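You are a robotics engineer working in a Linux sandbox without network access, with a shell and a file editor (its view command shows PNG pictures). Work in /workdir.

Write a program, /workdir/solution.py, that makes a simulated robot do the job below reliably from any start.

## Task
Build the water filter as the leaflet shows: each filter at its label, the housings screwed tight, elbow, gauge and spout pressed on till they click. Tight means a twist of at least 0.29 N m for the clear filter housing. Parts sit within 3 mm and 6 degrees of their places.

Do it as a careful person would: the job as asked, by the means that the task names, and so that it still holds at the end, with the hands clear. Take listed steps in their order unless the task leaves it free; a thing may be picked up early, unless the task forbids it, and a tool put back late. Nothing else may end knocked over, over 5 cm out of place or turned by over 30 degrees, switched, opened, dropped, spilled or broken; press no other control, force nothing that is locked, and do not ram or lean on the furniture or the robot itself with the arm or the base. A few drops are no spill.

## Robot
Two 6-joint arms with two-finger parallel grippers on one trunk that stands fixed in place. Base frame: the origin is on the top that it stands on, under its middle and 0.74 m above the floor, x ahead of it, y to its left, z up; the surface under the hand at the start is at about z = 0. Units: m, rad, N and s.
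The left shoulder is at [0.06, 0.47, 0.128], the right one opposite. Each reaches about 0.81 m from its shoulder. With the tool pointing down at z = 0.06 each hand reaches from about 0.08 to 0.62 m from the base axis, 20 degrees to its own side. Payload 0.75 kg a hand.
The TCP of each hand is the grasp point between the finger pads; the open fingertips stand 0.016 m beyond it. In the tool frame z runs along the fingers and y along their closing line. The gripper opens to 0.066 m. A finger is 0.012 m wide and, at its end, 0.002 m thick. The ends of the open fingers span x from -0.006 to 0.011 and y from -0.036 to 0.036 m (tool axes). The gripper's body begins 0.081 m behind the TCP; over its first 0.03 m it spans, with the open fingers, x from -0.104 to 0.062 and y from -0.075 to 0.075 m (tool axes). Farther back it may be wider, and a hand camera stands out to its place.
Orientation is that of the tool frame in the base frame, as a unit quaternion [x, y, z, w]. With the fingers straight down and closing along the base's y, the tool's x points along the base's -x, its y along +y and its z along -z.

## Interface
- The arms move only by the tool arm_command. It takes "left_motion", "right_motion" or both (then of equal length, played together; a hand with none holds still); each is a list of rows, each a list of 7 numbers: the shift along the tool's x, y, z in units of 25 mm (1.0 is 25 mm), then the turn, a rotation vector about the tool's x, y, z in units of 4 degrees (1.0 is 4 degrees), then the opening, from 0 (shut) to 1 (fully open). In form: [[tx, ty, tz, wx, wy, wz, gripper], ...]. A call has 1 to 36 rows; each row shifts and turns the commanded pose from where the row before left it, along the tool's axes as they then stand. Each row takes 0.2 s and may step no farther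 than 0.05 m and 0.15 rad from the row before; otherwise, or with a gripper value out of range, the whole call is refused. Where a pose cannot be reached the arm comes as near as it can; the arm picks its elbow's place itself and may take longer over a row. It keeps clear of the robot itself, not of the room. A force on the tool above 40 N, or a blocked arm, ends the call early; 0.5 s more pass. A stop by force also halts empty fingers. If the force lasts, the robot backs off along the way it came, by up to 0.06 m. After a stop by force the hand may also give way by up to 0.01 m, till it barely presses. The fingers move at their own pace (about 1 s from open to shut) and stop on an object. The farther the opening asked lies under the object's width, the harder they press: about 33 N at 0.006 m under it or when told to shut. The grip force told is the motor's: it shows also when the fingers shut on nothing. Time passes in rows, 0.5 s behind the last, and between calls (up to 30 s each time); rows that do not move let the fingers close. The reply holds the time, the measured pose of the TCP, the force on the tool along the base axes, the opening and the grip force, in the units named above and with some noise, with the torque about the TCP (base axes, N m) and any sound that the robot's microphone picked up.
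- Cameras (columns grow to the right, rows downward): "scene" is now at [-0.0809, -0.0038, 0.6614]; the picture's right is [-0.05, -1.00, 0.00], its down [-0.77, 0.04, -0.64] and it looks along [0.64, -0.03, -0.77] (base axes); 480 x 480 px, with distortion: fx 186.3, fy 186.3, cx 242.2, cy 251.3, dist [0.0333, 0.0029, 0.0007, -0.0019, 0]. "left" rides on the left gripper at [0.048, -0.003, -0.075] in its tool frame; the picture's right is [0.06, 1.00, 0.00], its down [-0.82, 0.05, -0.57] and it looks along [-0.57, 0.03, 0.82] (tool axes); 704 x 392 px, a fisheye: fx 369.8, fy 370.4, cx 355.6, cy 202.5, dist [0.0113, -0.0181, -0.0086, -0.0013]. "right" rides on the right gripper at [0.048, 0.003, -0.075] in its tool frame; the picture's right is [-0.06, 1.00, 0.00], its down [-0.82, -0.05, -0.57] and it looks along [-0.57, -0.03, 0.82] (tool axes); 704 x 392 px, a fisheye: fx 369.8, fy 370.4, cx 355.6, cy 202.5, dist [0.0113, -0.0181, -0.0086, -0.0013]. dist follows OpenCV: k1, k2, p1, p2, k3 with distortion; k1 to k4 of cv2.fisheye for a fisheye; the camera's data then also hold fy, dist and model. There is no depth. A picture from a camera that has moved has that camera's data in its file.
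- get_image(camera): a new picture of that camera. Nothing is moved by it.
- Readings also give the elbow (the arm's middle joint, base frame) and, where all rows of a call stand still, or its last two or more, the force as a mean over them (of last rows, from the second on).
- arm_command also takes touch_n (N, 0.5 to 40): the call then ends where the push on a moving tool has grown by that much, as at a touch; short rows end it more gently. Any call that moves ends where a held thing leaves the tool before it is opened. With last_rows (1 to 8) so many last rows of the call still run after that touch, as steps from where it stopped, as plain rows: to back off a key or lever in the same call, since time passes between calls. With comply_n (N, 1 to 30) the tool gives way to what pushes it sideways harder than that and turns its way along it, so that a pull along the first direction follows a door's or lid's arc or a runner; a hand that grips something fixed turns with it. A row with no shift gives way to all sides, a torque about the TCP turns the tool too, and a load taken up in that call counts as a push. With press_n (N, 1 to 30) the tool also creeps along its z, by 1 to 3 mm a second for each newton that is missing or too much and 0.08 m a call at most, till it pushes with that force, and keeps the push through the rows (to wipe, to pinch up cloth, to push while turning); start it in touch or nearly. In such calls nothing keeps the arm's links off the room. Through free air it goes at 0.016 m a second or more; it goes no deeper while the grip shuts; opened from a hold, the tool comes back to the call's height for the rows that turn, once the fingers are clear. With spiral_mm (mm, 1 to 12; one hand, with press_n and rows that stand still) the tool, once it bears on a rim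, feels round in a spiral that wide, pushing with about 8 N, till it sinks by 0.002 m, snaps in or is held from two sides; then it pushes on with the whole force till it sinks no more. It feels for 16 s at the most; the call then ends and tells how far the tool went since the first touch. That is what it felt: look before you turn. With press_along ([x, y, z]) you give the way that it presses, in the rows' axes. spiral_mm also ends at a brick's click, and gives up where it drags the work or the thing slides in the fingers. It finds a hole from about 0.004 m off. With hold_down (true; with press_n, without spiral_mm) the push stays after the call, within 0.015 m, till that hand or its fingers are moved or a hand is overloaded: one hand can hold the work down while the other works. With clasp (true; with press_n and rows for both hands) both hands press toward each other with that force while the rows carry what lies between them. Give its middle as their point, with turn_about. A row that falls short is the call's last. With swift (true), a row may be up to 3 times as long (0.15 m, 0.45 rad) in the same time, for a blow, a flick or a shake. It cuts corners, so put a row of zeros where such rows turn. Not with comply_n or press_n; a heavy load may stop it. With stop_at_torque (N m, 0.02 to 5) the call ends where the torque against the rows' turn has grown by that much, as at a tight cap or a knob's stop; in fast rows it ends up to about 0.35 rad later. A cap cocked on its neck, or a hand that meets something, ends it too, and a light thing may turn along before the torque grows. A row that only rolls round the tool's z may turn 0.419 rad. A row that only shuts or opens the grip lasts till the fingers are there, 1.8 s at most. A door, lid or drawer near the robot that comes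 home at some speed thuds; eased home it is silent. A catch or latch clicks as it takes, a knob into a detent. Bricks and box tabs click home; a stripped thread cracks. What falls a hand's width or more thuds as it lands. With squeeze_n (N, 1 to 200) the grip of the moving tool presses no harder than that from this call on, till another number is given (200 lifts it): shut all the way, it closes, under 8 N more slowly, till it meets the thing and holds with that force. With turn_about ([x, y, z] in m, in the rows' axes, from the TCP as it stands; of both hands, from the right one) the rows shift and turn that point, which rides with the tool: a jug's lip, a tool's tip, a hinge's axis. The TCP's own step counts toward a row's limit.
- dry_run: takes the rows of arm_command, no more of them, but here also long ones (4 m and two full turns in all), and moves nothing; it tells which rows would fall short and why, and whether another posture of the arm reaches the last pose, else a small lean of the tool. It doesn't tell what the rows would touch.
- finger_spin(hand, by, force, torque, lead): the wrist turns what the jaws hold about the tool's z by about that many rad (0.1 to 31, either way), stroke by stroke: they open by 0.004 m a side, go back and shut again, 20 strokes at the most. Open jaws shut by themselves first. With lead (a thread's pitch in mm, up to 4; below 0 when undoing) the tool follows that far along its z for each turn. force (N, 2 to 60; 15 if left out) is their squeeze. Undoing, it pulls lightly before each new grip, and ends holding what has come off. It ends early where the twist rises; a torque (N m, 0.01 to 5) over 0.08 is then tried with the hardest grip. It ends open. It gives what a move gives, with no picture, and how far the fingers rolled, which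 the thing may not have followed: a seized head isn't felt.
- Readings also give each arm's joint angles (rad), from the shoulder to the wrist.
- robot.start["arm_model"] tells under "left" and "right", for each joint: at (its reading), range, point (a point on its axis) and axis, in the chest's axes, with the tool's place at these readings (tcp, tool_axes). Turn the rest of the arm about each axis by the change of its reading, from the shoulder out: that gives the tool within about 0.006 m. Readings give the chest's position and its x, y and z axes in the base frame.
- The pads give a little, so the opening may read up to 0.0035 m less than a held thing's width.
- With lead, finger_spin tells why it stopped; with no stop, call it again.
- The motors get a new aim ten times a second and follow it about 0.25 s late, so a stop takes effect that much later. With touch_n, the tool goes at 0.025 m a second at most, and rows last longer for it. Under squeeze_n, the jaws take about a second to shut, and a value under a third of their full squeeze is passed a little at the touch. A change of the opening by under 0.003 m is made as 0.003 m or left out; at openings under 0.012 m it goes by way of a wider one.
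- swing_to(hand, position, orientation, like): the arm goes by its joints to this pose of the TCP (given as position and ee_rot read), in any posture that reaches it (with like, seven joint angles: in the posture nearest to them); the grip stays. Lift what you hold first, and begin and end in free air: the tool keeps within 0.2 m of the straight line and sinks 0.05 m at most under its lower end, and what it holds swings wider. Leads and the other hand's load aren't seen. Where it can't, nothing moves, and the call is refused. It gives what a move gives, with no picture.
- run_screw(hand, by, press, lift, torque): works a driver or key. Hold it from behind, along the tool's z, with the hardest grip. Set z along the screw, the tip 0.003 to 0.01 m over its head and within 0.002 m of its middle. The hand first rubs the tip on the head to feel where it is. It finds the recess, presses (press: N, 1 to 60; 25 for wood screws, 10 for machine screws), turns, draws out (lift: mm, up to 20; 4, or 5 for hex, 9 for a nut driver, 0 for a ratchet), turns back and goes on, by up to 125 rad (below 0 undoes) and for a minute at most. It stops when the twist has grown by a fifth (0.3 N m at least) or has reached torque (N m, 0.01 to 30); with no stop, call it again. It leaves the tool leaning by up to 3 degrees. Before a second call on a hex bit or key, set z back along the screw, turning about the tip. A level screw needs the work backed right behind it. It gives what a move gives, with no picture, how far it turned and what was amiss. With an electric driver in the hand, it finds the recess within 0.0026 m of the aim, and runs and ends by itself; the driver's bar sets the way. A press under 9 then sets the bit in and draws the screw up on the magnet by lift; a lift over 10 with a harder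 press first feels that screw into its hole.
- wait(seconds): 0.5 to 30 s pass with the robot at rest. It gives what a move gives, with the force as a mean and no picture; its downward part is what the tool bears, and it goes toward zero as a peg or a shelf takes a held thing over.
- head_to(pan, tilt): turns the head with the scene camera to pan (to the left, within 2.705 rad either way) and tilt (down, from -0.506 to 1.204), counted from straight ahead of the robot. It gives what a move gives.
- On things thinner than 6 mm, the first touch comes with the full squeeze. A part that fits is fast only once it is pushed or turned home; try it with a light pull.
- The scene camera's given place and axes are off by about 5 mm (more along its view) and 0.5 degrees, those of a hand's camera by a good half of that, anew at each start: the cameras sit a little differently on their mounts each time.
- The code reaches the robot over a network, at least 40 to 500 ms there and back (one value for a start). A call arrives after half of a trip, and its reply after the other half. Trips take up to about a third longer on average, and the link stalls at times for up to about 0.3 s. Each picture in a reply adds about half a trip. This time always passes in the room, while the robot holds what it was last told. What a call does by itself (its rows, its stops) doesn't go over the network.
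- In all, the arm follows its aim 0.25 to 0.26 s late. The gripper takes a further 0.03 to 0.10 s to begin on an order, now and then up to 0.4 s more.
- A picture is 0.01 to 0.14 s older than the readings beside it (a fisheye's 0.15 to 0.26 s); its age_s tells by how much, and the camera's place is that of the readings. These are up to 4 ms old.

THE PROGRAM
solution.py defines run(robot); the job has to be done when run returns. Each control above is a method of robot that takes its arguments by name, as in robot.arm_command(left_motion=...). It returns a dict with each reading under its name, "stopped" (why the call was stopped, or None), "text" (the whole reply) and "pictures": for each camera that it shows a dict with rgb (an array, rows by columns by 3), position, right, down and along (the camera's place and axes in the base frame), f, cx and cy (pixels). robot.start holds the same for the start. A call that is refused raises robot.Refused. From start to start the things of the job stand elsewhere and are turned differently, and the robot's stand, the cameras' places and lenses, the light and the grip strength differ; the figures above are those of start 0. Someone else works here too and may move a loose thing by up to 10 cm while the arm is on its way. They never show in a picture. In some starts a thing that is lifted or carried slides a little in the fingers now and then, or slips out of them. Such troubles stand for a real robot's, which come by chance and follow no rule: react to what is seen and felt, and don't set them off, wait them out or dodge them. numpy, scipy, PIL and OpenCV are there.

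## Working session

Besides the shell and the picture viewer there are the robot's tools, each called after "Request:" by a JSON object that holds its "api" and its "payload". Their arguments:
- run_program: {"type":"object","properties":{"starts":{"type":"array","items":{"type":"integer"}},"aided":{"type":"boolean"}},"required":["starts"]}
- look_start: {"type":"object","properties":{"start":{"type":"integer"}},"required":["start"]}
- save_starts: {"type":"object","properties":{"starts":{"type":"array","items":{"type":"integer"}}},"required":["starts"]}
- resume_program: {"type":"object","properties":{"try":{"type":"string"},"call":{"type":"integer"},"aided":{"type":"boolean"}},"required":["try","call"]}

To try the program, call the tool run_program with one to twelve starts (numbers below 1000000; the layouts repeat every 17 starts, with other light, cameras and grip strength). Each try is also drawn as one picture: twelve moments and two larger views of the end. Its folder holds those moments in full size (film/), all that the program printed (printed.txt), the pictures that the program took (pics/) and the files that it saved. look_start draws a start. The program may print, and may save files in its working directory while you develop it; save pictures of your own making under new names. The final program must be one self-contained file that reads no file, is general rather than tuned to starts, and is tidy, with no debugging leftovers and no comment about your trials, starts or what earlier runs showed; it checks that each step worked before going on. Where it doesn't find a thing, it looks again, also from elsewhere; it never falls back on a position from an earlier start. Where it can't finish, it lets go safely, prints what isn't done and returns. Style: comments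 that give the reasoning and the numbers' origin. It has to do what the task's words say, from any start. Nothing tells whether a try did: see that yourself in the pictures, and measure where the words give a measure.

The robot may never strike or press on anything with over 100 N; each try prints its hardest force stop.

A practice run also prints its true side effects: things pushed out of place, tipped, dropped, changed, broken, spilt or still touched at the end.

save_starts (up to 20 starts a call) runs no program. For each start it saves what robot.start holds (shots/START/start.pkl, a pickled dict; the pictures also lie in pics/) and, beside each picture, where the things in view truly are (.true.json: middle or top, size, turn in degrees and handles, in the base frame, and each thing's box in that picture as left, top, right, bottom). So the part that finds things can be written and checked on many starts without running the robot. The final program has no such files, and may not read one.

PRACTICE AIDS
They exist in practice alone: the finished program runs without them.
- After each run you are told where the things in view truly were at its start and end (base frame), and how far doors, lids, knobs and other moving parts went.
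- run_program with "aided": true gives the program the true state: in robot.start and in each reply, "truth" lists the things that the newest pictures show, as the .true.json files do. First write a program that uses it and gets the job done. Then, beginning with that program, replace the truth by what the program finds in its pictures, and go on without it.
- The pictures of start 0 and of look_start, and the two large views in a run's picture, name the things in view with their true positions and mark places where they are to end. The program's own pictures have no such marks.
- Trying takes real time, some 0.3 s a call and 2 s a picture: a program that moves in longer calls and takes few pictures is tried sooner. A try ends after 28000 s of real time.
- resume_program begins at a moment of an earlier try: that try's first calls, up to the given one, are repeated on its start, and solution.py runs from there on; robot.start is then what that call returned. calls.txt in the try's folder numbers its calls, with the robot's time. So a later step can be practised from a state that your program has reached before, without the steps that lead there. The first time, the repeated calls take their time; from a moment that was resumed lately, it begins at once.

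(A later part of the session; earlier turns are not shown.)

```bash
cd /workdir && cat src/50_lookout.py
```

```text
# ------------------------------------------------------------------ finding things

# How large an arm's errors are likely to be (see Arm), from the robot's description.
LIKELY_ERRORS = np.array([20, 15, 15, 50, 40, 15, 8, 8, 3, 7, 7, 7, 4, 4, 4, 6, 6, 3]) / 1000
# Views of the base that between them move every joint: the point looked at along the base (m),
# span (m), elevation, azimuth from the shoulder's direction, and the camera's roll (degrees).
CALIBRATION_VIEWS = [(0, 0.30, 68, 0, 0), (0, 0.19, 78, 0, 120), (0.05, 0.18, 32, 50, 0),
                     (0, 0.18, 20, 0, 0), (-0.05, 0.18, 32, -50, 0), (0, 0.17, 78, 0, -120)]
# The base's sockets look alike: one may be taken for its neighbour, and the row for its reverse.
MIX_UPS = (shift(np.array([[0], [-0.09], [0.09]])) @ turn("z", [0, np.pi])).reshape(-1, 4, 4)
LEFT_OVER = spread(3, 2, 0.4, 0.6)                     # of the arms' errors, after the calibration


def span_of(half, step):
    return np.linspace(-half, half, 2 * int(round(half / step)) + 1)


def by_colour(colours):
    """The indices of the white, the black and the orange one among three colours."""
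    logs = np.log(colours)
    orange = np.argmax(logs[:, 0] - logs[:, 2])
    black, white = [k for k in np.argsort(logs.sum(1)) if k != orange]
    return white, black, orange


class Lookout(Room):
    """Finds the things, and keeps track of them."""

    def __init__(self, robot):
        super().__init__(robot)
        self.base, self.leaflet = Thing("base", BASE), Thing("leaflet", LEAFLET)
        self.trays = [Thing("left tray", LEFT_TRAY), Thing("right tray", RIGHT_TRAY)]
        self.rings, self.filters, self.housings = (
            [Thing(name, kind) for _ in SOCKETS]
            for name, kind in (("ring", RING), ("filter", FILTER), ("housing", HOUSING)))
        self.fittings = [Thing("elbow", ELBOW), Thing("gauge", GAUGE), Thing("spout", SPOUT)]
        self.things = [self.base, self.leaflet, *self.trays, *self.rings, *self.filters,
                       *self.housings, *self.fittings]
        self.mounted = set()                           # what has been put on the base
        self.astray = set()                            # what isn't where it was last seen
        self.labels = None                             # their colours

    def look(self, arm):
        picture = self.link.call("get_image", camera=arm.side)["pictures"][arm.side]
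        tool = arm.tool_at(arm.unchain(camera_pose(picture) @ inverse(arm.mount)))
        view = View(picture, tool @ arm.eye(),
                    [apply(tool, finger(side, arm.reading("finger_gap"))) for side in (1, -1)])
        view.screens = self.other(arm).solids()
        return view

    def best_fit(self, thing, guesses, loose, views, reaches, expected=()):
        """Fit from each guess, leave the thing at the best result and give that Fit. If poses are
        expected (the likeliest first), a result needs the more evidence the farther it is from them."""
        best = -np.inf
        for guess in guesses:
            thing.pose = guess
            prior = nearest(expected, guess, loose)
            result = fit([(thing, prior, loose)], views, self.things, reaches)
            merit = result.evidence - 4 * np.log1p(norm(difference(thing.pose, prior) / loose) ** 2 / 6)
            merit -= 2 * any(prior is pose for pose in expected[1:])
            if thing.kind is SPOUT:                    # its neck's streaks show better than its outline
                seen = [off_stem(SPOUT, thing.pose, view) for view in map(View.at, views, result.cameras)]
                merit += 120 * len(views) * score(STREAKS, thing.pose[None], seen, MM)[0]
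            if merit > best:
                best, chosen = merit, (result, thing.pose)
        result, thing.pose = chosen
        return result

    # ---- the large things, and the arms' errors

    def overview(self):
        """Base, trays and leaflet, to about a centimetre, from the scene camera."""
        for arm in self.arms:
            self.park(arm)
        picture = self.link.call("get_image", camera="scene")["pictures"]["scene"]
        views = [View(picture, camera_pose(picture))]
        spots = shift(*lattice(np.arange(0.1, 0.6, 0.006), span_of(0.4, 0.006)).T)
        sockets = best_poses(BASE.core, spots, views, 6 * MM, 20)
        choices = {self.base: (sockets[:, None] @ turn("z", span_of(np.pi, 0.09))).reshape(-1, 4, 4)}
        for thing, x, y in zip([*self.trays, self.leaflet], (0.35, 0.35, 0.6), (0.35, -0.35, 0)):
            grid = lattice(x + span_of(0.15, 0.01), y + span_of(0.2, 0.01), span_of(0.35, 0.07))
            choices[thing] = shift(*grid.T[:2]) @ turn("z", grid[:, 2])
        for thing, poses in choices.items():
            guesses = best_poses(thing.kind.edges, poses, views, 8 * MM, 3)
            if thing is self.base:
                guesses = (guesses[:, None] @ MIX_UPS).reshape(-1, 4, 4)
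            share = self.best_fit(thing, guesses, spread(10, 0.01, 0.01, 3), views, (3, 2)).share
            SEEN("overview", thing, share)  #DEV
            if share < 0.3:
                thing.pose = None
                raise Trouble(f"the {thing.name} isn't in sight")
        self.unseen = [box((-125, 125), (-105, 105), (0, TALLEST), tray.pose) for tray in self.trays]

    def calibrate(self):
        """Find both arms' errors from views of the base, whose shape is known."""
        sightings, colours, first = [], [], self.base.pose
        for arm, outward in zip(self.arms, (1, -1)):
            bearing = np.arctan2(*(self.base.place - arm.shoulder)[1::-1]) / DEG
            seen = 0
            for along, span, elevation, azimuth, roll in CALIBRATION_VIEWS:
                marks = apply(self.base.pose, [(along, 0, PIN * MM)])
                if self.face(arm, marks, span, elevation, bearing - outward * azimuth,
                             outward * roll, self.base):
                    view, guess = self.look(arm), self.base.pose
                    share, _, covariance, _ = self.find_base(view, (0.11, 0.04, 0.025)[min(seen, 2)])
                    SEEN("calibration", self.base, share)  #DEV
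                    if share > 0.45:
                        seen += 1
                        covariance += np.diag(spread(0.3, 0.3, 0.08, 0.08) ** 2)   # the arm's play
                        sightings.append((arm, arm.q, inverse(view.pose) @ self.base.pose,
                                          np.linalg.cholesky(inverse(covariance)).T))
                        labels = apply(self.base.pose, np.c_[LABELS, [PLATE] * 3] * MM)
                        colours.append(self.colours_at(labels, view))
                        self.explain(sightings, first)
                    else:
                        self.base.pose = guess
            if seen < 5:
                raise Trouble(f"the {arm.side} hand's camera didn't find the base")
            self.park(arm)
        self.labels = np.nanmedian(colours, 0)
        for thing in (*self.trays, self.leaflet):      # the scene camera misplaced these alike
            thing.pose = shift(*(self.base.pose - first)[:3, 3]) @ thing.pose
        SEEN("calibrated", self.base)  #DEV
        LOG("labels", self.labels.round().tolist())  #DEV

    def find_base(self, view, half, yaw=0.09):
        steps = span_of(half, 0.004)
        poses = nudge(self.base.pose, lattice(steps, steps, [0], [0], [0], span_of(yaw, 0.03)))
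        guesses = distinct(best_poses(BASE.edges, poses, [view], 4 * MM, 600), half / 4, 5)
        self.best_fit(self.base, [self.base.pose, *guesses], spread(10, 10, 3, 3), [view], (14, 10, 6))
        return self.best_fit(self.base, [self.base.pose], spread(10, 10, 3, 3), [view], (4, 3))

    def explain(self, sightings, first):
        """Set the arms' errors and the base's place so that all sightings agree."""
        likely = np.r_[LIKELY_ERRORS, LIKELY_ERRORS, 0.015, 0.015, 0.03]

        def misfit(values):
            self.arms[0].errors, self.arms[1].errors, (x, y, yaw) = np.split(values * likely, [18, 36])
            self.base.pose = nudge(first, [x, y, 0, 0, 0, yaw])
            misses = [values]
            for arm, q, base, weight in sightings:
                misses.append(weight @ difference(arm.tool_at(q) @ arm.eye() @ base, self.base.pose))
            return np.concatenate(misses)

        values = np.zeros(len(likely))
        for _ in range(3):
            misses = misfit(values)
            slopes = np.transpose([misfit(step) - misses for step in values + 1e-4 * np.eye(39)]) / 1e-4
            values = values - np.linalg.lstsq(slopes, misses, rcond=None)[0]
        worst = np.abs(misfit(values)).max()
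        LOG("  misfit %.1f" % worst, norm(misfit(values)[39:].reshape(-1, 6)).round(1))  #DEV
        if worst > 10:
            misfit(0 * values)
            raise Trouble("the views of the base disagree; it may have been moved")

    def colours_at(self, points, view):
        """NaN for points that are hidden."""
        pixels = view.project(points)[None]
        screens = view.screens + [solid for thing in self.things for solid in thing.solids()]
        shown = (sample(view.clear, pixels)[0] > 0) & in_sight(points, view.pose[:3, 3], screens)
        return np.where(shown[:, None], sample(view.colour, pixels)[0], np.nan)

    # ---- the parts

    def views_round(self, arm, place, turned=0):
        """Three steep views of a place, so that nothing stays hidden behind a neighbour."""
        bearing = np.arctan2(*(place - arm.shoulder)[1::-1]) / DEG
        return [self.look(arm) for azimuth in np.sign(arm.shoulder[1]) * np.array([95, 0, -95])
                if self.face(arm, [[*place[:2], 0.03]], 0.32, 68, bearing + azimuth + turned)]

    def masked(self, views, thing):
        """The views, less what the tall parts in front of a thing hide."""
        return [view.without(skin([solid]) for other in self.filters + self.housings
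                             if other is not thing for solid in other.solids(opaque=True))
                for view in views]

    def candidates(self, thing, views, place, half, fallen):
        """The few poses round a place, where no other part is known to be, that look most like it."""
        kind = thing.kind
        heights = [FLOOR / 2 * MM] + [RAILS * MM] * (kind is RING)
        spots = lattice(place[0] + span_of(half, 0.004), place[1] + span_of(half, 0.004), heights)
        spots[distance(spots, self.base.solids()) < 0, 2] = PLATE * MM
        for other in self.things:
            if other is not thing and other.pose is not None and other not in self.trays:
                spots = spots[norm(spots[:, :2] - other.place[:2]) > 0.028]
        if fallen:
            poses = shift(*spots[::2].T)[:, None, None] @ turn("z", span_of(np.pi, 0.13))[:, None] @ kind.fallen
        else:
            poses = best_poses(kind.core, shift(*spots.T), views, 3 * MM, 400)
            poses = poses if kind.round else poses[:, None] @ AROUND
        return distinct(best_poses(kind.edges, poses.reshape(-1, 4, 4), views, 3 * MM, 600), 0.015, 7)

    def search(self, thing, views, place, half, fallen):
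        """Look for a part round a place. Gives whether it's found, and then moves the cameras
        so that they agree on it."""
        kind, last, masked = thing.kind, thing.pose, self.masked(views, thing)
        poses, height, lean = self.candidates(thing, masked, place, half, fallen), 1, kind.lean
        if thing.home:                                 # it may have fallen onto its seat, or an edge
            poses, height, lean = [*poses, *best_poses(kind.edges, self.rests(thing), masked, 3 * MM, 3)], 4, 6
        results = []
        for pose in poses:
            thing.pose = home_in(kind.core, pose, masked, spread(2, height, lean, 0), (2.5, 1.5))
            if not kind.round:
                thing.pose = home_in(kind.edges, best_turn(kind, thing.pose, masked), masked,
                                     spread(1, 1, lean / 2, 4), (2.5, 1.5))
            share, _, _, cameras = fit([(thing, thing.pose, spread(3, 2, lean, 4))], views,
                                       self.things, (4, 3, 2))
            contrast = score(kind.edges, thing.pose[None], map(View.at, masked, cameras), 1.5 * MM)[0]
            if thing.home and self.on_seat(thing):     # light parts hardly stand out from the base
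                contrast = max(contrast, share - 0.15)
            elif kind is not RING and 7 * DEG < lean_of(thing.pose) < 60 * DEG:
                contrast /= 2                          # it would hardly stand like that
            results.append((share * contrast, thing.pose, cameras))
        merit, thing.pose, cameras = max(results, key=lambda result: result[0])
        SEEN("search", thing, merit)  #DEV
        if merit < 0.27:                               # a part gives 0.32 to 0.85, clutter under 0.25
            thing.pose = last
            return False
        views[:] = map(View.at, views, cameras)
        return True

    def find(self, arm, lot, place):
        """Find these parts round a place. Those not seen are sought from elsewhere, more widely,
        and at last as lying on their side."""
        self.park(self.other(arm))
        seen = []
        for turned, half, fallen in ((0, 0.14, False), (35, 0.2, False), (-35, 0.26, False), (0, 0.18, True)):
            views = self.views_round(arm, place, turned)
            lot = [thing for thing in lot if not (views and self.search(thing, views, place, half, fallen))]
            seen += views
            if not lot:
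                return seen
        raise Trouble(f"the {lot[0].name} wasn't found")

    def find_again(self, thing):
        """Find a thing that has been moved, or has fallen."""
        arm = min(self.arms, key=lambda arm: norm(arm.shoulder - thing.place) + bool(arm.held))
        if thing is not self.base:
            self.find(arm, [thing], thing.place)
            self.mounted.discard(thing)
            if self.on_seat(thing):
                self.mounted.add(thing)
        elif self.face(arm, [thing.place + PIN * MM * UP], 0.33, 68, subject=thing):
            old = thing.pose
            share = self.find_base(self.look(arm), 0.11, 0.3).share
            new, thing.pose = thing.pose, old
            SEEN("again", thing, share)  #DEV
            if share > 0.45:
                self.move_base(on_table(new))

    def survey(self):
        """Find every part, tall ones first, and put the filters in the order of the labels."""
        for thing in self.things[4:]:
            thing.pose = None
        views = self.find(self.arms[1], self.filters + self.fittings[::-1], self.trays[1].place)
        colours = [self.filter_colour(thing, views) for thing in self.filters]
        order = dict(zip(by_colour(self.labels), by_colour(colours)))
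        self.filters = [self.filters[order[socket]] for socket in range(len(SOCKETS))]
        LOG("colours", np.round(colours).tolist(), order)  #DEV
        self.find(self.arms[0], self.housings + self.rings, self.trays[0].place)
        self.unseen = []

    def filter_colour(self, thing, views):
        """The colour of its wall, where that faces a camera."""
        colours = []
        for view in views:
            toward = view.pose[:2, 3] - thing.place[:2]
            if norm(toward) > 0.05:
                points = thing.place + lattice(*unit(toward)[:, None] * 19, range(30, 90, 10)) * MM
                colours += list(self.colours_at(points, view))
        if np.isnan(colours).all():
            raise Trouble("a filter's colour doesn't show")
        return np.nanmedian(colours, 0)

    # ---- close looks

    def register(self, views):
        """Put the base where the first view that shows it has it, and the others in line with that.
        One that doesn't show it keeps its arm's errors, so it is used only where it is needed."""
        old, seen, expected = self.base.pose, {}, 0
        for view in views:
            edges = visible_edges(self.base, view, self.things)
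            expected += len(edges)
            if len(edges) > 20:
                guesses = old, home_in(edges, on_table(old), [view], LEFT_OVER, (3, 1.5))
                share = self.best_fit(self.base, guesses, LEFT_OVER, [view], (7, 4, 3), [on_table(old)]).share
                SEEN("    register %d" % len(edges), self.base, share)  #DEV
                if share > 0.45:
                    seen[view] = self.base.pose
                self.base.pose = old
        if not seen and expected > 50:
            self.astray.add(self.base)
            raise Trouble("the base isn't where it was")
        self.move_base(next(iter(seen.values()), old))
        return [view.at(self.base.pose @ inverse(seen.get(view, self.base.pose)) @ view.pose)
                for view in (seen if len(seen) > 1 else views)]

    def move_base(self, pose):
        for thing in self.mounted - {arm.held for arm in self.arms}:
            thing.pose = pose @ self.on_base(thing)
        self.base.pose = pose

    def seat(self, spot, height):
        return self.base.pose @ shift(*np.r_[spot, height] * MM)

    def on_base(self, thing):
        return inverse(self.base.pose) @ thing.pose

    def over_base(self, thing):
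        return distance(np.r_[thing.place[:2], PLATE * MM], self.base.solids()) < 5 * MM

    def on_seat(self, thing):
        """Roughly; a ring need only lie round its pin."""
        off = (thing.place - self.seat(*thing.home)[:3, 3]) / (2.3 if thing.kind is RING else 1)
        return norm(off[:2]) < 6 * MM and off[2] < 12 * MM

    def rests(self, thing):
        return self.seat(*thing.home) @ thing.kind.rests

    def inspect(self, thing, views, loose, or_at):
        """Measure a part within about loose of where it is thought to be, or of one of these other
        poses. Over the base, that is measured along with it, so that the arms' errors drop out.
        Gives whether the part was made out."""
        over_base = self.over_base(thing)
        if over_base:
            views = self.register(views)
        share, prior = self.match(thing, views, loose, np.reshape(or_at, (-1, 4, 4)))
        if over_base and share > 0.3:
            old = self.base.pose
            share, _, _, cameras = fit([(thing, prior, loose), (self.base, on_table(old), LEFT_OVER)],
                                       views, self.things, (5, 3), LEFT_OVER)
            found, base, self.base.pose = thing.pose, self.base.pose, old
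            self.move_base(base)
            thing.pose = found
            if thing.kind is SPOUT and len(views) > 1 and not self.neck_shows(thing, map(View.at, views, cameras)):
                share = 0
        SEEN("   inspect %d" % len(views), thing, share, self.base)  #DEV
        return share >= thing.kind.sure

    def neck_shows(self, spout, views):
        """Only its neck tells the spout's turn and height. Of its 54 samples, 32 or more lie on edges
        where it is in sight, and up to 20 where it is laid over clutter."""
        count = 0
        for view in views:
            edges = visible_edges(spout, view, self.things)
            edges = edges[edges[:, 1] < -5 * MM]
            if len(edges):
                *_, offset, found = find_edges(edges, spout.pose, view, 3)
                count += (found & (np.abs(offset) < 1.2)).sum()
        LOG("    neck", count)  #DEV
        return count > 25

    def match(self, thing, views, loose, or_at):
        """Lay a part's outline on the pictures, from many starts, as a fit takes the nearest edges.
        Gives the share that matches, and the expected pose next to which it was found."""
        kind, edges, expected = thing.kind, thing.kind.edges, [thing.pose]
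        if len(or_at):
            expected += distinct(best_poses(edges, or_at, views, 3 * MM, 200),
                                 np.ptp(edges[:, :3], axis=0).max() / 10, 4, edges[::9, :3])
        guesses = expected + [home_in(edges, pose, views, loose, (4, 2.5, 1.5)) for pose in expected]
        share = self.best_fit(thing, guesses, loose, views, (7, 4, 3), expected).share
        if share < kind.sure + 0.2:
            wide = np.maximum(2 * loose, spread(3, 3, 2, 4))
            guesses = [thing.pose, home_in(edges, expected[0], views, 1.25 * wide, (4, 2.5, 1.5)),
                       *nudge(thing.pose, SCATTER[:24] * wide)]
            share = self.best_fit(thing, guesses, loose, views, (12, 7, 4, 3), expected).share
        if not kind.round:                             # a fit finds its turn only from 4 degrees off
            turns = span_of(15 if kind is SPOUT else 0 if self.holder(thing) else 30, 5) * DEG
            guesses = [best_turn(kind, thing.pose, views), *thing.pose @ turn("z", turns)]
            share = self.best_fit(thing, guesses, loose, views, (4, 3), expected).share
        if kind is SPOUT:                              # streaks on its shiny tube hold a fit 3 mm off
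            for changes in np.split(SCATTER[:48] * spread(2, 1.5, 0.8, 3), 4):
                guesses = [thing.pose, *nudge(thing.pose, changes)]
                share = self.best_fit(thing, guesses, loose, views, (5, 3), expected).share
        return share, nearest(expected, thing.pose, loose)
```

```bash
cd /workdir && cat src/60_job.py
```

```text
# ------------------------------------------------------------------ the job

LEAD = 3 * MM / (2 * np.pi)                            # of the housings' thread, for each radian
TIGHT = 0.29                                           # N m, from the task
FRICTION = 0.08                                        # N m: the most that the wrist's own adds to that
TRIES = 8


class Job(Hands):
    """The leaflet's steps. Each goes on from how things stand, so it can be tried again."""

    def askew(self, thing):
        return 0.0 if thing.kind.round else yaw_of(self.on_base(thing))

    def sits(self, thing):
        """A part has to sit within 3 mm and 6 degrees; the pictures tell it to about 0.5 mm."""
        pose = inverse(self.seat(*thing.home)) @ thing.pose
        LOG("  check", thing.name, pose[:3, 3] / MM, "lean %.1f" % (lean_of(pose) / DEG))  #DEV
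        return max(norm(pose[:2, 3]), pose[2, 3]) < 2.5 * MM and lean_of(pose) < 5 * DEG

    def let_go(self, arm, thing):
        """Leave a part on its seat, and see how it has come to rest."""
        self.release(arm)
        droop = DROOP * (thing.kind is SPOUT and not self.link.clicked)
        thing.pose = self.seat(*thing.home) @ turn("z", self.askew(thing)) @ turn("x", droop)
        self.examine(thing, arm, LET_GO)
        if not self.on_seat(thing):
            self.mounted.discard(thing)

    def seat_ring(self, ring, spot):
        """The finger inside the ring can't pass the socket, so the ring is let go just over it."""
        ring.home = spot, PLATE
        for _ in range(7):
            if ring in self.mounted:
                self.let_go(self.push_ring(ring, spot), ring)
            else:
                self.let_go(self.deliver(ring, [PIN + 4, SOCKET + 7], SOCKET + 7), ring)
            if self.sits(ring):
                return
        raise Trouble("the ring doesn't lie flat round its socket")

    def push_ring(self, ring, spot):
        """Help a ring on that sticks, tilted. No finger goes inside it, as it would hang on. Gives the arm."""
        pose = self.on_base(ring)
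        middle, downhill = pose[:2, 3] / MM, unit(pose[:2, 2])
        along, across = 5 * np.abs(downhill @ AROUND[:, :2, :2]).T       # costs that turn the jaws so
        if norm(middle - spot) > 3:                    # off its socket's middle: nudge it there
            arm, over = self.reach_over(ring, (*middle, SOCKET + 12), OPEN, along)
            arm.creep(shift(z=(PLATE - SOCKET - 11) * MM) @ over, TIPS, 2 * MM, step=10 * MM)
            arm.jaws(55 * MM)
            arm.creep(shift(*(self.seat(spot, 0) - ring.pose)[:2, 3]) @ arm.tool, TIPS)
            arm.jaws(OPEN)
            return arm
        if lean_of(pose) > 17.5 * DEG:                 # its high side is over the socket's top: press that
            arm, over = self.reach_over(ring, (*middle - 23 * downhill, SOCKET + 12), 14 * MM, across)
        else:                                          # push it down the socket's wall
            arm, over = self.reach_over(ring, (*spot, SOCKET + 12), 50.5 * MM, along)
            arm.creep(shift(z=-6 * MM) @ over, TIPS, 0.8 * MM, 2 * MM)
        arm.creep(shift(z=(PLATE - SOCKET - 9) * MM) @ over, TIPS, 2 * MM, step=6 * MM, firm=14)
        arm.line(shift(z=20 * MM) @ arm.tool, 7 * MM)
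        return arm

    def seat_filter(self, thing, spot):
        thing.home = spot, SOCKET
        if thing not in self.mounted or not self.sits(thing):
            self.mounted.discard(thing)
            self.let_go(self.deliver(thing, [PIN + 4], SOCKET), thing)
        if not self.sits(thing):
            raise Trouble("the filter doesn't sit on its pin")

    def screw_on(self, housing, spot):
        """Three turns clockwise take a housing from the thread's start down to its ring."""
        housing.home = spot, HOME
        if housing not in self.mounted:
            self.release(self.deliver(housing, [SOCKET + 105, SOCKET + 4], THREAD))
        housing.pose = self.seat(spot, np.clip(self.on_base(housing)[2, 3] / MM, HOME, THREAD))
        arm, grip, stroke = self.plan_turn(housing, -6 * np.pi)
        self.grasp(arm, housing, grip, stroke)
        start, axis = arm.tool, housing.place
        to_go = np.clip(self.on_base(housing)[2, 3] / MM - HOME, 0, THREAD - HOME) * MM / LEAD
        tight = False
        for turned in np.arange(0, to_go + 4 * np.pi, -stroke):
            if turned:
                arm.jaws(OPEN)
                arm.follow(arm.arc(axis, -stroke)[1:])
                arm.creep(shift(z=-LEAD * min(turned, to_go)) @ start, height=3 * MM)
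            tight = self.turn_down(arm, axis, stroke, to_go - turned - 1.5)    # 0.7 mm to spare
            LOG("  stroke %.1f of %.1f" % (turned - stroke, to_go), (arm.tool - start)[:3, 3] / MM)  #DEV
            if tight:
                break
        self.let_go(arm, housing)
        if not (self.sits(housing) and tight):
            raise Trouble("the housing isn't down tight on its ring")
        collar = put(shift(*np.r_[spot, HOME] * MM), COLLAR)          # stands in for the hidden socket
        self.base.kind.edges = np.vstack([self.base.kind.edges, collar])

    @staticmethod
    def turn_down(arm, axis, stroke, free):
        """One stroke; beyond the angle that is surely free it goes by steps, to feel the twist, and by
        finer ones as that grows. (A stop on torque comes late and then turns back.) The squeeze is so
        light that the fingers slip before the thread is harmed. Gives whether it got well over tight."""
        path = arm.arc(axis, stroke)
        angles = np.linspace(0, -stroke, len(path))
        turned, twist, squeeze = 0.0, 0.0, 14
        arm.jaws(0, squeeze_n=squeeze)
        while turned < -stroke and twist < TIGHT + 2 * FRICTION:
            goal = min(max(free, turned + (0.2 if twist < 2 * FRICTION else 0.07)), -stroke)
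            ticks = [*angles[(angles > turned) & (angles < goal)], goal]
            piece = np.transpose([np.interp(ticks, angles, joint) for joint in path.T])
            arm.play([arm.bearing_down(q, axis, 5) for q in piece], 2, squeeze_n=squeeze)
            turned, twist = goal, arm.twist()
            LOG("    twist %.2f" % twist, len(piece), squeeze, arm.reading("wrist_force"), arm.reading("moment") * 100, arm.reading("gripper_force"))  #DEV
            squeeze = min(squeeze + 4 * bool(twist > 2 * FRICTION), 26)
        arm.play([arm.q])
        return twist >= TIGHT + 2 * FRICTION

    def press_on(self, fitting, spot):
        """A fitting turns on its nipple until it has clicked, and not after. So it is pressed in
        the grip that has turned it right; if that slips, the shut fingers press on its top."""
        fitting.home = spot, PLATE
        for _ in range(8):
            arm = self.take_and_turn(fitting)
            if abs(self.askew(fitting)) < 3 * DEG:
                self.press(arm, fitting.place)
            self.let_go(arm, fitting)
            if not self.link.clicked and fitting.kind is not SPOUT and abs(self.askew(fitting)) < 3.5 * DEG:
                arm, _ = self.reach_over(fitting, (*spot, PLATE + fitting.kind.height / MM + 4), 0)
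                self.press(arm, fitting.place)
                self.let_go(arm, fitting)
            if self.link.clicked and abs(self.askew(fitting)) < 4.5 * DEG:
                return
        raise Trouble(f"the {fitting.name} didn't click on straight")

    def take_and_turn(self, fitting):
        """Put a fitting on its nipple or take hold of it there, and turn it as nearly right as
        this grip allows. One that has clicked on askew is pulled off first. Gives the arm."""
        if fitting in self.mounted:
            arm, grip, stroke = self.plan_turn(fitting, -self.askew(fitting))
            self.grasp(arm, fitting, grip, stroke)
            if self.link.clicked and abs(self.askew(fitting)) > 4.5 * DEG:
                arm.line(shift(z=1.4 * LIFT) @ arm.tool, 4 * MM)
                if self.link.clicked:
                    raise Trouble(f"the {fitting.name} doesn't come off")
                self.mounted.discard(fitting)
        if fitting not in self.mounted:
            arm, stroke = self.deliver(fitting, [NIPPLE + 4], PLATE + 2), 0
        for _ in range(4):
            if self.link.clicked:
                break
            if abs(stroke) > 1.5 * DEG:
                arm.follow(arm.arc(fitting.place, stroke)[1:], 2)
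            self.examine(fitting, arm, IN_HAND)
            self.straighten(arm)
            stroke = -self.askew(fitting)
            if not 1.5 * DEG < abs(stroke) < 10 * DEG:
                break
        return arm

    def recover(self):
        """After a trouble: keep what is carried, let go of the rest, and find what is astray."""
        for arm in self.arms:
            thing = arm.held
            loose = thing and thing not in self.mounted
            if loose and thing.kind.fills(arm.reading("finger_gap"), arm.grip):
                self.astray.discard(thing)
                arm.line(shift(z=LIFT) @ arm.tool, 7 * MM)
            elif thing or arm.gap < OPEN:
                if loose:
                    self.astray.add(thing)
                arm.jaws(min(arm.reading("finger_gap") + 10 * MM, OPEN))
                self.release(arm)
        while self.astray:
            self.find_again(self.astray.pop())

    def steps(self):
        yield "find base, trays and leaflet", self.overview, ()
        yield "calibrate the arms", self.calibrate, ()
        yield "find the parts", self.survey, ()
        for name, step, things in (("ring", self.seat_ring, self.rings),
                                   ("filter", self.seat_filter, self.filters),
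                                   ("housing", self.screw_on, self.housings)):
            for number, (thing, spot) in enumerate(zip(things, SOCKETS), 1):
                yield f"{name} {number}", step, (thing, spot)
        for fitting, spot in zip(self.fittings, NIPPLES):
            yield fitting.name, self.press_on, (fitting, spot)

    def attempt(self, name, step, arguments):
        self.link.clicked = False
        for arm in self.arms:
            arm.shunned = []
        for _ in range(TRIES):
            LOG("STEP", name, _)  #DEV
            try:
                self.recover()
                step(*arguments)
                return True
            except Trouble as trouble:
                print(f"{name}: {trouble}")
                LOG("TROUBLE", trouble)  #DEV
                for arm in self.arms:
                    arm.shunned.append(arm.goal)
        return False

    def withdraw(self):
        """Put back what is still held, and take the hands clear."""
        for arm in sorted(self.arms, key=lambda arm: not arm.held):
            try:
                if arm.held and arm.held not in self.mounted:
                    self.set_down(arm, arm.held.stood)
                elif arm.gap < OPEN:
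                    self.release(arm)
                self.park(arm)
            except Trouble as trouble:
                print(f"withdrawing: {trouble}")


def run(robot):
    job = Job(robot)
    steps = job.steps()
    for step in steps:
        if not job.attempt(*step):
            print("Not done:", ", ".join(name for name, _, _ in (step, *steps)))
            break
    else:
        print("The water filter is built.")
    job.withdraw()
```

```bash
cd /workdir && cat dev/t_fall.py && cat dev/step.sh && grep -n "STEP\|TROUBLE\|END\|TOPPLE" runs/024_start35/out.txt | head -60
```

```text
def topple(job,thing,spot):
    thing.home=spot,PLATE
    K=thing.kind;thing.kind=FILTER;spots=job.relay_spots(thing);thing.kind=K
    arm=job.arms[int(thing.place[1]<0)];goal=shift(0.2+0.1*(K is GAUGE),np.sign(thing.place[1])*0.16)
    cand=lattice(np.arange(0.15,0.5,0.02),np.sign(thing.place[1])*np.arange(0.0,0.3,0.02),[0.02]);room=distance(cand,job.solids(thing)[1:]+[box((-140,140),(-110,110),(0,30),t.pose) for t in job.trays],0.2)
    goal=shift(*cand[room.argmax(),:2])
    c=job.grip_costs(arm,thing,thing.pose,LIFT)[:,K.sides]+K.awkward[:,None];g,s=cheapest(c,'x');job.grasp(arm,thing,(g,K.sides[s]));thing.stood=thing.pose;arm.line(shift(z=LIFT)@arm.tool,7*MM)
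    P=(shift(z=0.035)@goal@AROUND[:,None]@turn('y',55*DEG)@AROUND).reshape(-1,4,4)@inverse(arm.hold)
    job.arrive(arm,thing,[P[job.tool_costs(arm,P,OPEN,job.solids()).argmin()]]);arm.held=None;arm.jaws(OPEN);arm.line(arm.tool@BACK,10*MM,5);job.astray.add(thing);SEEN('toppled',thing)
def run(robot):
    job=Job(DEVROBOT(robot));fails=0
    try:
        for k,step in enumerate(job.steps()):
            if k>2 and not step[0].startswith(PARTS): continue
            if k>5:
                try: topple(job,*step[2])
                except Trouble as t: LOG('no topple',t)
            if not job.attempt(*step):
                LOG('FAILED',step[0]);fails+=1
                if k<3: break
                job.astray.clear();job.withdraw()
                if any(a.held for a in job.arms): break
            if k==1: LOG([a.errors*1000 for a in job.arms])
        job.withdraw();LOG('END',fails)
    except Exception: LOG(traceback.format_exc())
    finally: DEVSAVE()
TRIES=2
PARTS=('ring 1','filter 1','housing 1','elbow','gauge','spout')
#!/bin/bash
# step.sh run_start from to [exclude] [width]
sed -n "/$2/,/$3/p" /workdir/runs/${1%_*}_start${1#*_}/out.txt | grep -v "${4:-zzz}" | sed 's/  */ /g; s/\[ /[/g; s/ \]/]/g' | cut -c1-${5:-130}
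1:[0 0s] STEP find base, trays and leaflet 0
6:[3 6s] STEP calibrate the arms 0
46:[29 66s] STEP find the parts 0
66:[42 98s] STEP ring 1 0
155:[133 221s] STEP filter 1 0
174:[159 270s] TROUBLE the filter isn't where it should be
175:[159 270s] STEP filter 1 1
192:[184 335s] TROUBLE the filter wasn't found
203:[198 366s] STEP housing 1 0
312:[325 573s] STEP elbow 0
323:[339 602s] TROUBLE the fingers met something on their way to the elbow
324:[339 602s] STEP elbow 1
330:[349 616s] TROUBLE the fingers met something on their way to the elbow
336:[362 647s] STEP gauge 0
353:[386 691s] TROUBLE the gauge wasn't found
354:[386 691s] STEP gauge 1
357:[388 701s] TROUBLE the gauge isn't where it should be
363:[401 735s] STEP spout 0
443:[492 929s] END 3
```

```bash
cd /workdir && cat src/55_hands.py
```

```text
# ------------------------------------------------------------------ handling

BACK = shift(z=-55 * MM)                               # from a grip to where the hand looks at it
LIFT = 25 * MM                                         # frees a part of its rails, peg or pin
TIPS = (5.5 * MM, 0, TIP)                              # where the fingers' ends press
RELAY = 6                                              # the cost of changing the grip on the way
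IN_HAND = spread(2, 2, 2, 3)                           # how a part may have settled in the grip
LET_GO = spread(2, 2, 3.5, 3)                          # and on its seat, where it has some play


def cheapest(costs, what):
    costs = np.array(costs)
    if not np.isfinite(costs.min()):
        raise Trouble(f"no way to {what}")
    return np.unravel_index(costs.argmin(), costs.shape)


class Hands(Lookout):
    """Gripping, carrying, turning and pressing. A grip is (index of Kind.grips, side)."""

    # ---- choosing grips

    def tool_costs(self, arm, tools, gap, solids, rise=0.0):
        """What it costs to be at these poses, so far above them, and drawn back from them."""
        postures = [arm.joints_for(shift(z=z) @ tools) for z in {0.0, rise}]
        cost = np.max([self.effort(arm, q) for q in postures], 0)
        cost = self.crowd(cost, arm, postures, solids, gap)
        return self.crowd(cost, arm, [arm.joints_near(tools @ BACK)], solids, OPEN)

    def grip_costs(self, arm, thing, pose, rise=0.0, solids=()):
        """By grip and by turn about its axis, for the part at a pose."""
        solids, grips = self.solids(thing) + list(solids), thing.kind.grips.copy()
        if arm.held is thing:
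            grips[arm.grip[0]] = inverse(arm.hold @ AROUND[arm.grip[1]])
        return np.array([self.tool_costs(arm, pose @ AROUND @ grip, gap, solids, rise)
                         for grip, gap in zip(grips, thing.kind.gaps)])

    def takeover_costs(self, thing, pose):
        """The same for the free hand, while the other holds the part at a pose in the air."""
        holder = self.holder(thing)
        hand = holder.solids(holder.joints_near(pose @ inverse(holder.hold)))
        return self.grip_costs(self.other(holder), thing, pose, 0.0, hand)

    def relay_spots(self, thing):
        """Where a part can change hands: on free table, or in the air if it can't stand."""
        if thing.kind is SPOUT:
            return [shift(x, 0, 0.2) for x in (0.25, 0.35)]
        spots = lattice(np.arange(0.1, 0.5, 0.02), span_of(0.16, 0.02), [0.0])
        room = distance(spots + 0.02 * UP, self.solids(thing)[1:], 0.1)
        far = np.max([norm(spots - arm.shoulder * [1, 1, 0]) for arm in self.arms], 0)
        inside = np.any([(np.abs(apply(inverse(tray.pose), spots)) < [0.14, 0.11, 1]).all(1)
                         for tray in self.trays], 0)
        free = (room > 0.04) & ~inside
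        return distinct(shift(*spots[free][np.argsort((far - room)[free])].T), 0.07, 3)

    def plan_carry(self, thing, seat, rise):
        """The first leg of a part's cheapest way to its seat: the arm, its grip, where it takes
        the part (None for the seat), and turned by how many steps. Costs are by grip, turn, side."""
        kind, holder = thing.kind, self.holder(thing)
        turned = (np.arange(24)[:, None] + kind.sides) % 24
        awkward = kind.awkward[:, None, None]
        # A fitting that is put on askew has to be turned afterwards, and the elbow is hard to get at.
        askew = np.abs(wrap(np.arange(24) * AZIMUTH_STEP))[:, None] * 1.5 * (not kind.round)
        askew += (askew > 0) * (8 if kind is ELBOW else 2)
        take, give, ways = {}, {}, []
        for arm in self.arms:
            costs = np.full((len(kind.grips), 24), np.inf)
            if arm is holder:
                costs[arm.grip] = 0
            elif not holder:
                costs = self.grip_costs(arm, thing, thing.pose, LIFT)
            elif kind is SPOUT:
                costs = self.takeover_costs(thing, thing.pose)
            take[arm] = costs[:, turned[:1]] + awkward
            give[arm] = self.grip_costs(arm, thing, seat, rise)[:, turned] + askew
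            ways.append((take[arm] + give[arm], arm, None))
        if min(way[0].min() for way in ways) > RELAY + 1.5:
            for spot in self.relay_spots(thing):
                there = {arm: self.grip_costs(arm, thing, spot, LIFT)[:, turned] for arm in self.arms}
                if holder and kind is SPOUT:
                    for steps in np.flatnonzero(np.isfinite(take[holder] + there[holder]).any((0, 2))):
                        costs = self.takeover_costs(thing, spot @ AROUND[steps])
                        there[self.other(holder)][:, steps] = costs[:, kind.sides]
                for first, second in itertools.product(self.arms, self.arms):
                    if first is not second or kind is not SPOUT:
                        onward = there[second] + awkward + give[second].min(1, keepdims=True)
                        ways.append((take[first] + there[first] + RELAY + onward.min((0, 2))[:, None],
                                     first, spot))
        way, grip, steps, side = cheapest([way[0] for way in ways], f"carry the {thing.name}")
        LOG(" plan", thing.name, ways[way][1].side, "grip", grip, kind.sides[side], "turn", steps, "" if way < 2 else "RELAY %s" % (ways[way][2][:3, 3] / MM), np.array([way[0].min() for way in ways]))  #DEV
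        return ways[way][1], (grip, kind.sides[side]), ways[way][2], steps

    def plan_turn(self, thing, angle):
        """The arm and grip for turning a part where it stands, and how far one stroke goes."""
        kind, steps = thing.kind, round(abs(angle) / AZIMUTH_STEP)
        made = np.arange(min(steps, 23) + 1)
        runs = (kind.sides[:, None] + made * (1 if angle > 0 else -1)) % 24
        strokes, ways = np.r_[np.inf if steps else 1, steps / made[1:]], []
        for arm in self.arms:
            costs = self.grip_costs(arm, thing, thing.pose)[:, runs]
            q = arm.joints_near(thing.pose @ AROUND @ kind.grips[:, None])[:, runs]
            costs[..., 1:][np.abs(np.diff(q, axis=2)).max(-1) > 0.7] = np.inf     # a joint's end
            ways.append(np.maximum.accumulate(costs, 2) + (kind.awkward + 2 * kind.tilted)[:, None, None]
                        + (0.5 if kind.round else 3) * strokes)
        arm, grip, side, made = cheapest(ways, f"turn the {thing.name}")
        stroke = angle if made == steps else np.copysign(made * AZIMUTH_STEP, angle)
        LOG(" plan turn", thing.name, self.arms[arm].side, "grip", grip, kind.sides[side], "stroke %.0f of %.0f" % (stroke / DEG, angle / DEG), np.min(ways, (1, 2, 3)))  #DEV
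        return self.arms[arm], (grip, kind.sides[side]), stroke

    # ---- taking hold and letting go

    def watch(self, arm, thing, pose, coming, elsewhere=False):
        """Have a hand look from the side at where a part comes on the base; a housing comes there
        from high up, and the spout's neck must not lie in line with its stem. Gives whether it could."""
        heights = [SOCKET + 4] + {HOUSING: [195], SPOUT: [PLATE + 6]}.get(thing.kind, [])
        marks = np.r_[pose[:2, 3], 0] + lattice([-15, 15], [-15, 15], heights) * MM
        azimuths = np.arange(0, 360, 5)
        if thing.kind is SPOUT:
            marks = np.vstack([marks, apply(pose, np.array(NECK[::8]) * MM)])
            azimuths = azimuths[np.abs(np.cos(azimuths * DEG - yaw_of(pose))) > 0.5]
        return self.face(arm, marks, {HOUSING: 0.25, SPOUT: 0.27}.get(thing.kind, 0.19), 32, azimuths,
                         subject=thing, coming=coming, elsewhere=elsewhere)

    def examine(self, thing, arm, loose, or_at=()):
        """Inspect a part that is close before a hand. Over the base the other hand's camera helps.
        It adds a view from elsewhere if the part isn't made out, or seems to have moved far;
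        for the spout, of which the hand beside it sees little, it always does."""
        other, first, views = self.other(arm), thing.pose, [self.look(arm)]
        helped = self.over_base(thing) and not other.held
        if helped and other.sees(thing, thing.place):
            views.append(self.look(other))
        if thing in self.mounted and not (arm.held or self.link.clicked):
            or_at = self.rests(thing)
        for again in range(3 if helped else 1):
            if (helped and (again or thing.kind is SPOUT)
                    and self.watch(other, thing, first, [arm.q, arm.joints_near(arm.tool @ BACK)], True)):
                views = [views[0], *views[1:][-1:], self.look(other)]
            found = self.inspect(thing, views, loose, or_at)
            if found and (again or not (helped and arm.held) or norm(thing.place - first[:3, 3]) < 9 * MM):
                if arm.held:
                    arm.hold = inverse(arm.tool) @ thing.pose
                return
            thing.pose = first
        self.astray.add(thing)
        raise Trouble(f"the {thing.name} isn't where it should be")

    def arrive(self, arm, thing, tools, pose=None):
        """Go to the first of the poses that the hand is to take. The other hand keeps clear of
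        them all; given the part's pose on the base, it watches there."""
        postures, other = arm.joints_near(np.array(tools)), self.other(arm)
        if pose is not None:
            self.watch(other, thing, pose, postures)
        if other.held is not thing:
            self.make_room(arm, postures)
        self.go(arm, postures[0])
        if pose is not None and not other.sees(thing, pose[:3, 3]):
            self.watch(other, thing, pose, postures)

    def come_to(self, arm, thing, tools):
        """Stop short of the first of these poses, and look at the part."""
        mounted = thing in self.mounted
        self.arrive(arm, thing, [*tools @ BACK, *tools], thing.pose if mounted else None)
        self.examine(thing, arm, LET_GO if mounted else spread(3, 2, thing.kind.lean, 4))

    def grasp(self, arm, thing, grip, stroke=0.0):
        """Take hold of a part, with room to turn it by stroke."""
        kind, (index, side) = thing.kind, grip
        on_part = AROUND[side] @ kind.grips[index]
        turns = turn("z", np.linspace(0, stroke, int(np.ceil(abs(stroke) / 0.6)) + 1))
        self.come_to(arm, thing, thing.pose @ turns @ on_part)
        tool = thing.pose @ on_part
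        if kind.gaps[index] < OPEN:
            arm.jaws(kind.gaps[index])
        if kind is HOUSING:                            # the fingers pass its top by 6 mm a side
            arm.creep(tool @ BACK, across=2 * MM, height=5 * MM)
        arm.line(shift(z=2 * MM) @ tool @ shift(z=-28 * MM))
        arm.line(shift(z=2 * MM) @ tool, 7 * MM)
        if arm.creep(tool) > (6 if kind is RING else 3) * MM:     # by a ring, a finger may meet a rail
            raise Trouble(f"the fingers met something on their way to the {thing.name}")
        gap = arm.jaws(0, squeeze_n=200)
        LOG("  gripped gap %.1f" % (gap / MM), arm.reading("gripper_force"), arm.reading("wrist_force"))  #DEV
        if not kind.fills(gap, grip):
            raise Trouble(f"the fingers didn't close on the {thing.name}")
        giver = self.holder(thing)
        arm.held, arm.hold, arm.grip = thing, inverse(arm.tool) @ thing.pose, grip
        if giver:
            self.release(giver)
        self.straighten(arm)

    @staticmethod
    def straighten(arm):
        """While the spout leans, it jams on its peg or nipple."""
        thing = arm.held
        if thing.kind is SPOUT and 2 * DEG < lean_of(thing.pose) < 20 * DEG:
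            arm.line(shift(z=thing.place[2]) @ on_table(thing.pose) @ inverse(arm.hold), 2 * MM)

    @staticmethod
    def release(arm):
        """Open only as far as there is room, and draw back to where the camera sees the part."""
        if arm.held:
            gap, arm.held = arm.held.kind.gaps[arm.grip[0]], None
            arm.jaws(gap)
        arm.line(arm.tool @ BACK, 10 * MM)
        arm.jaws(OPEN)

    # ---- carrying

    def inspect_load(self, arm, loose=IN_HAND):
        """A load may have swung between the pads, and slid down if there is enough of it."""
        thing, pads = arm.held, arm.tool @ shift(*PAD)
        swung = pads @ turn("y", span_of(30, 10) * DEG) @ inverse(pads) @ thing.pose
        slides = shift(z=-np.arange(0, min(SLIDE, thing.kind.height) + MM, 6 * MM))
        self.examine(thing, arm, loose, slides[:, None] @ swung)

    def set_down(self, arm, pose):
        thing = arm.held
        self.arrive(arm, thing, [shift(z=LIFT) @ pose @ inverse(arm.hold), pose @ inverse(arm.hold)])
        self.inspect_load(arm)
        arm.creep(shift(z=6 * MM) @ pose @ inverse(arm.hold), across=2 * MM, height=2 * MM)
        arm.creep(shift(z=-2 * MM) @ pose @ inverse(arm.hold), across=4 * MM, step=3 * MM)
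        self.release(arm)

    def pick_up(self, thing, seat, rise):
        """Get a part into a hand that can put it on its seat, coming from rise above it.
        Gives the arm, and by how many steps the part will be turned there."""
        for _ in range(5):
            arm, grip, relay, steps = self.plan_carry(thing, seat, rise)
            holder = self.holder(thing)
            if arm is not holder:
                self.grasp(arm, thing, grip)
            if not holder:
                thing.stood = thing.pose
                arm.line(shift(z=LIFT) @ arm.tool, 7 * MM)
            if relay is None:
                return arm, steps
            if thing.kind is not SPOUT:
                self.set_down(arm, relay @ AROUND[steps])
            elif arm is holder:                        # only now is the hand's own room planned for
                self.arrive(arm, thing, [relay @ AROUND[steps] @ inverse(arm.hold)])
        raise Trouble(f"the {thing.name} didn't get within reach of its place")

    def deliver(self, thing, stations, depth):
        """Take a part to its spot on the base and let it down to depth. It is lined up by sight at
        each of the stations, heights just over where it has to fit (all in mm). Gives the arm."""
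        def seat(height, steps=0):
            return self.seat(thing.home[0], height) @ AROUND[steps]

        def tool(height):
            return seat(height, steps) @ inverse(arm.hold)

        def sink(height, edge):
            short = arm.creep(tool(height), arm.hold[:3, 3], 3 * MM, step=5 * MM) / MM
            return short < max((edge - height) / 2, 3)

        arm, steps = self.pick_up(thing, seat(depth), (stations[0] + 10 - depth) * MM)
        self.arrive(arm, thing, [shift(z=SLIDE) @ tool(stations[0]), tool(depth), tool(depth) @ BACK],
                    seat(stations[0], steps))
        self.inspect_load(arm)
        for station in stations:
            for _ in range(3):
                arm.creep(tool(station), arm.hold[:3, 3], across=0.6 * MM)
                self.inspect_load(arm, IN_HAND / 2)
                miss = thing.place - seat(station)[:3, 3]
                LOG("  station", station, "miss", miss / MM)  #DEV
                if norm(miss[:2]) < 1 * MM and abs(miss[2]) < 2.5 * MM:
                    break
            below = depth if station == stations[-1] else station - 9
            if below < station and not sink(below, station - 4):
                arm.feel_for_hole()
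                if not sink(below, station - 4):
                    raise Trouble(f"the {thing.name} caught on an edge")
        self.mounted.add(thing)
        return arm

    # ---- pressing

    def reach_over(self, thing, point, gap, costs=0):
        """Bring the fingertips, gap apart, to a point over a part (mm on the base).
        costs: by the hand's azimuth on the base. Gives the arm and the tool's pose."""
        touches = (shift(*np.multiply(point, MM)) @ AROUND
                   @ np.array([[pinch((0, 0, 0), 0, tilt, pad=TIPS)] for tilt in TILTS]))
        solids = self.solids(thing, self.base)
        arm, tilt, side = cheapest(
            [self.tool_costs(arm, self.base.pose @ touches, gap, solids, -15 * MM)
             + TILTS[:, None] / 20 + costs for arm in self.arms], f"press on the {thing.name}")
        arm, touch = self.arms[arm], touches[tilt, side]
        LOG(" reach over", thing.name, arm.side, tilt, side)  #DEV
        self.come_to(arm, thing, (self.base.pose @ touch)[None])
        arm.jaws(gap)
        arm.line(shift(z=3 * MM) @ self.base.pose @ touch, 10 * MM)
        arm.creep(self.base.pose @ touch, TIPS, 0.8 * MM, 2 * MM)
        return arm, self.base.pose @ touch

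    def press(self, arm, point):
        """Bear down harder and harder till it clicks, or till the fingers, once they bear, have slid
        by 6 mm. Push fits take 24 N at most, and a reading of 40 N would stop the arm."""
        start = arm.tool
        for force in range(6, 32, 3):
            sunk = (start - arm.tool)[2, 3]
            if force < 18:
                bearing = sunk
            if self.link.clicked or sunk > min(bearing, 8 * MM) + 6 * MM or norm(arm.reading("wrist_force")) > 34:
                break
            arm.play([arm.bearing_down(arm.joints_near(shift(z=-sunk) @ start), point, force)], 2)
            LOG("    press", force, (arm.tool - start)[:3, 3] / MM, arm.reading("wrist_force"))  #DEV
        arm.play([arm.q])
```

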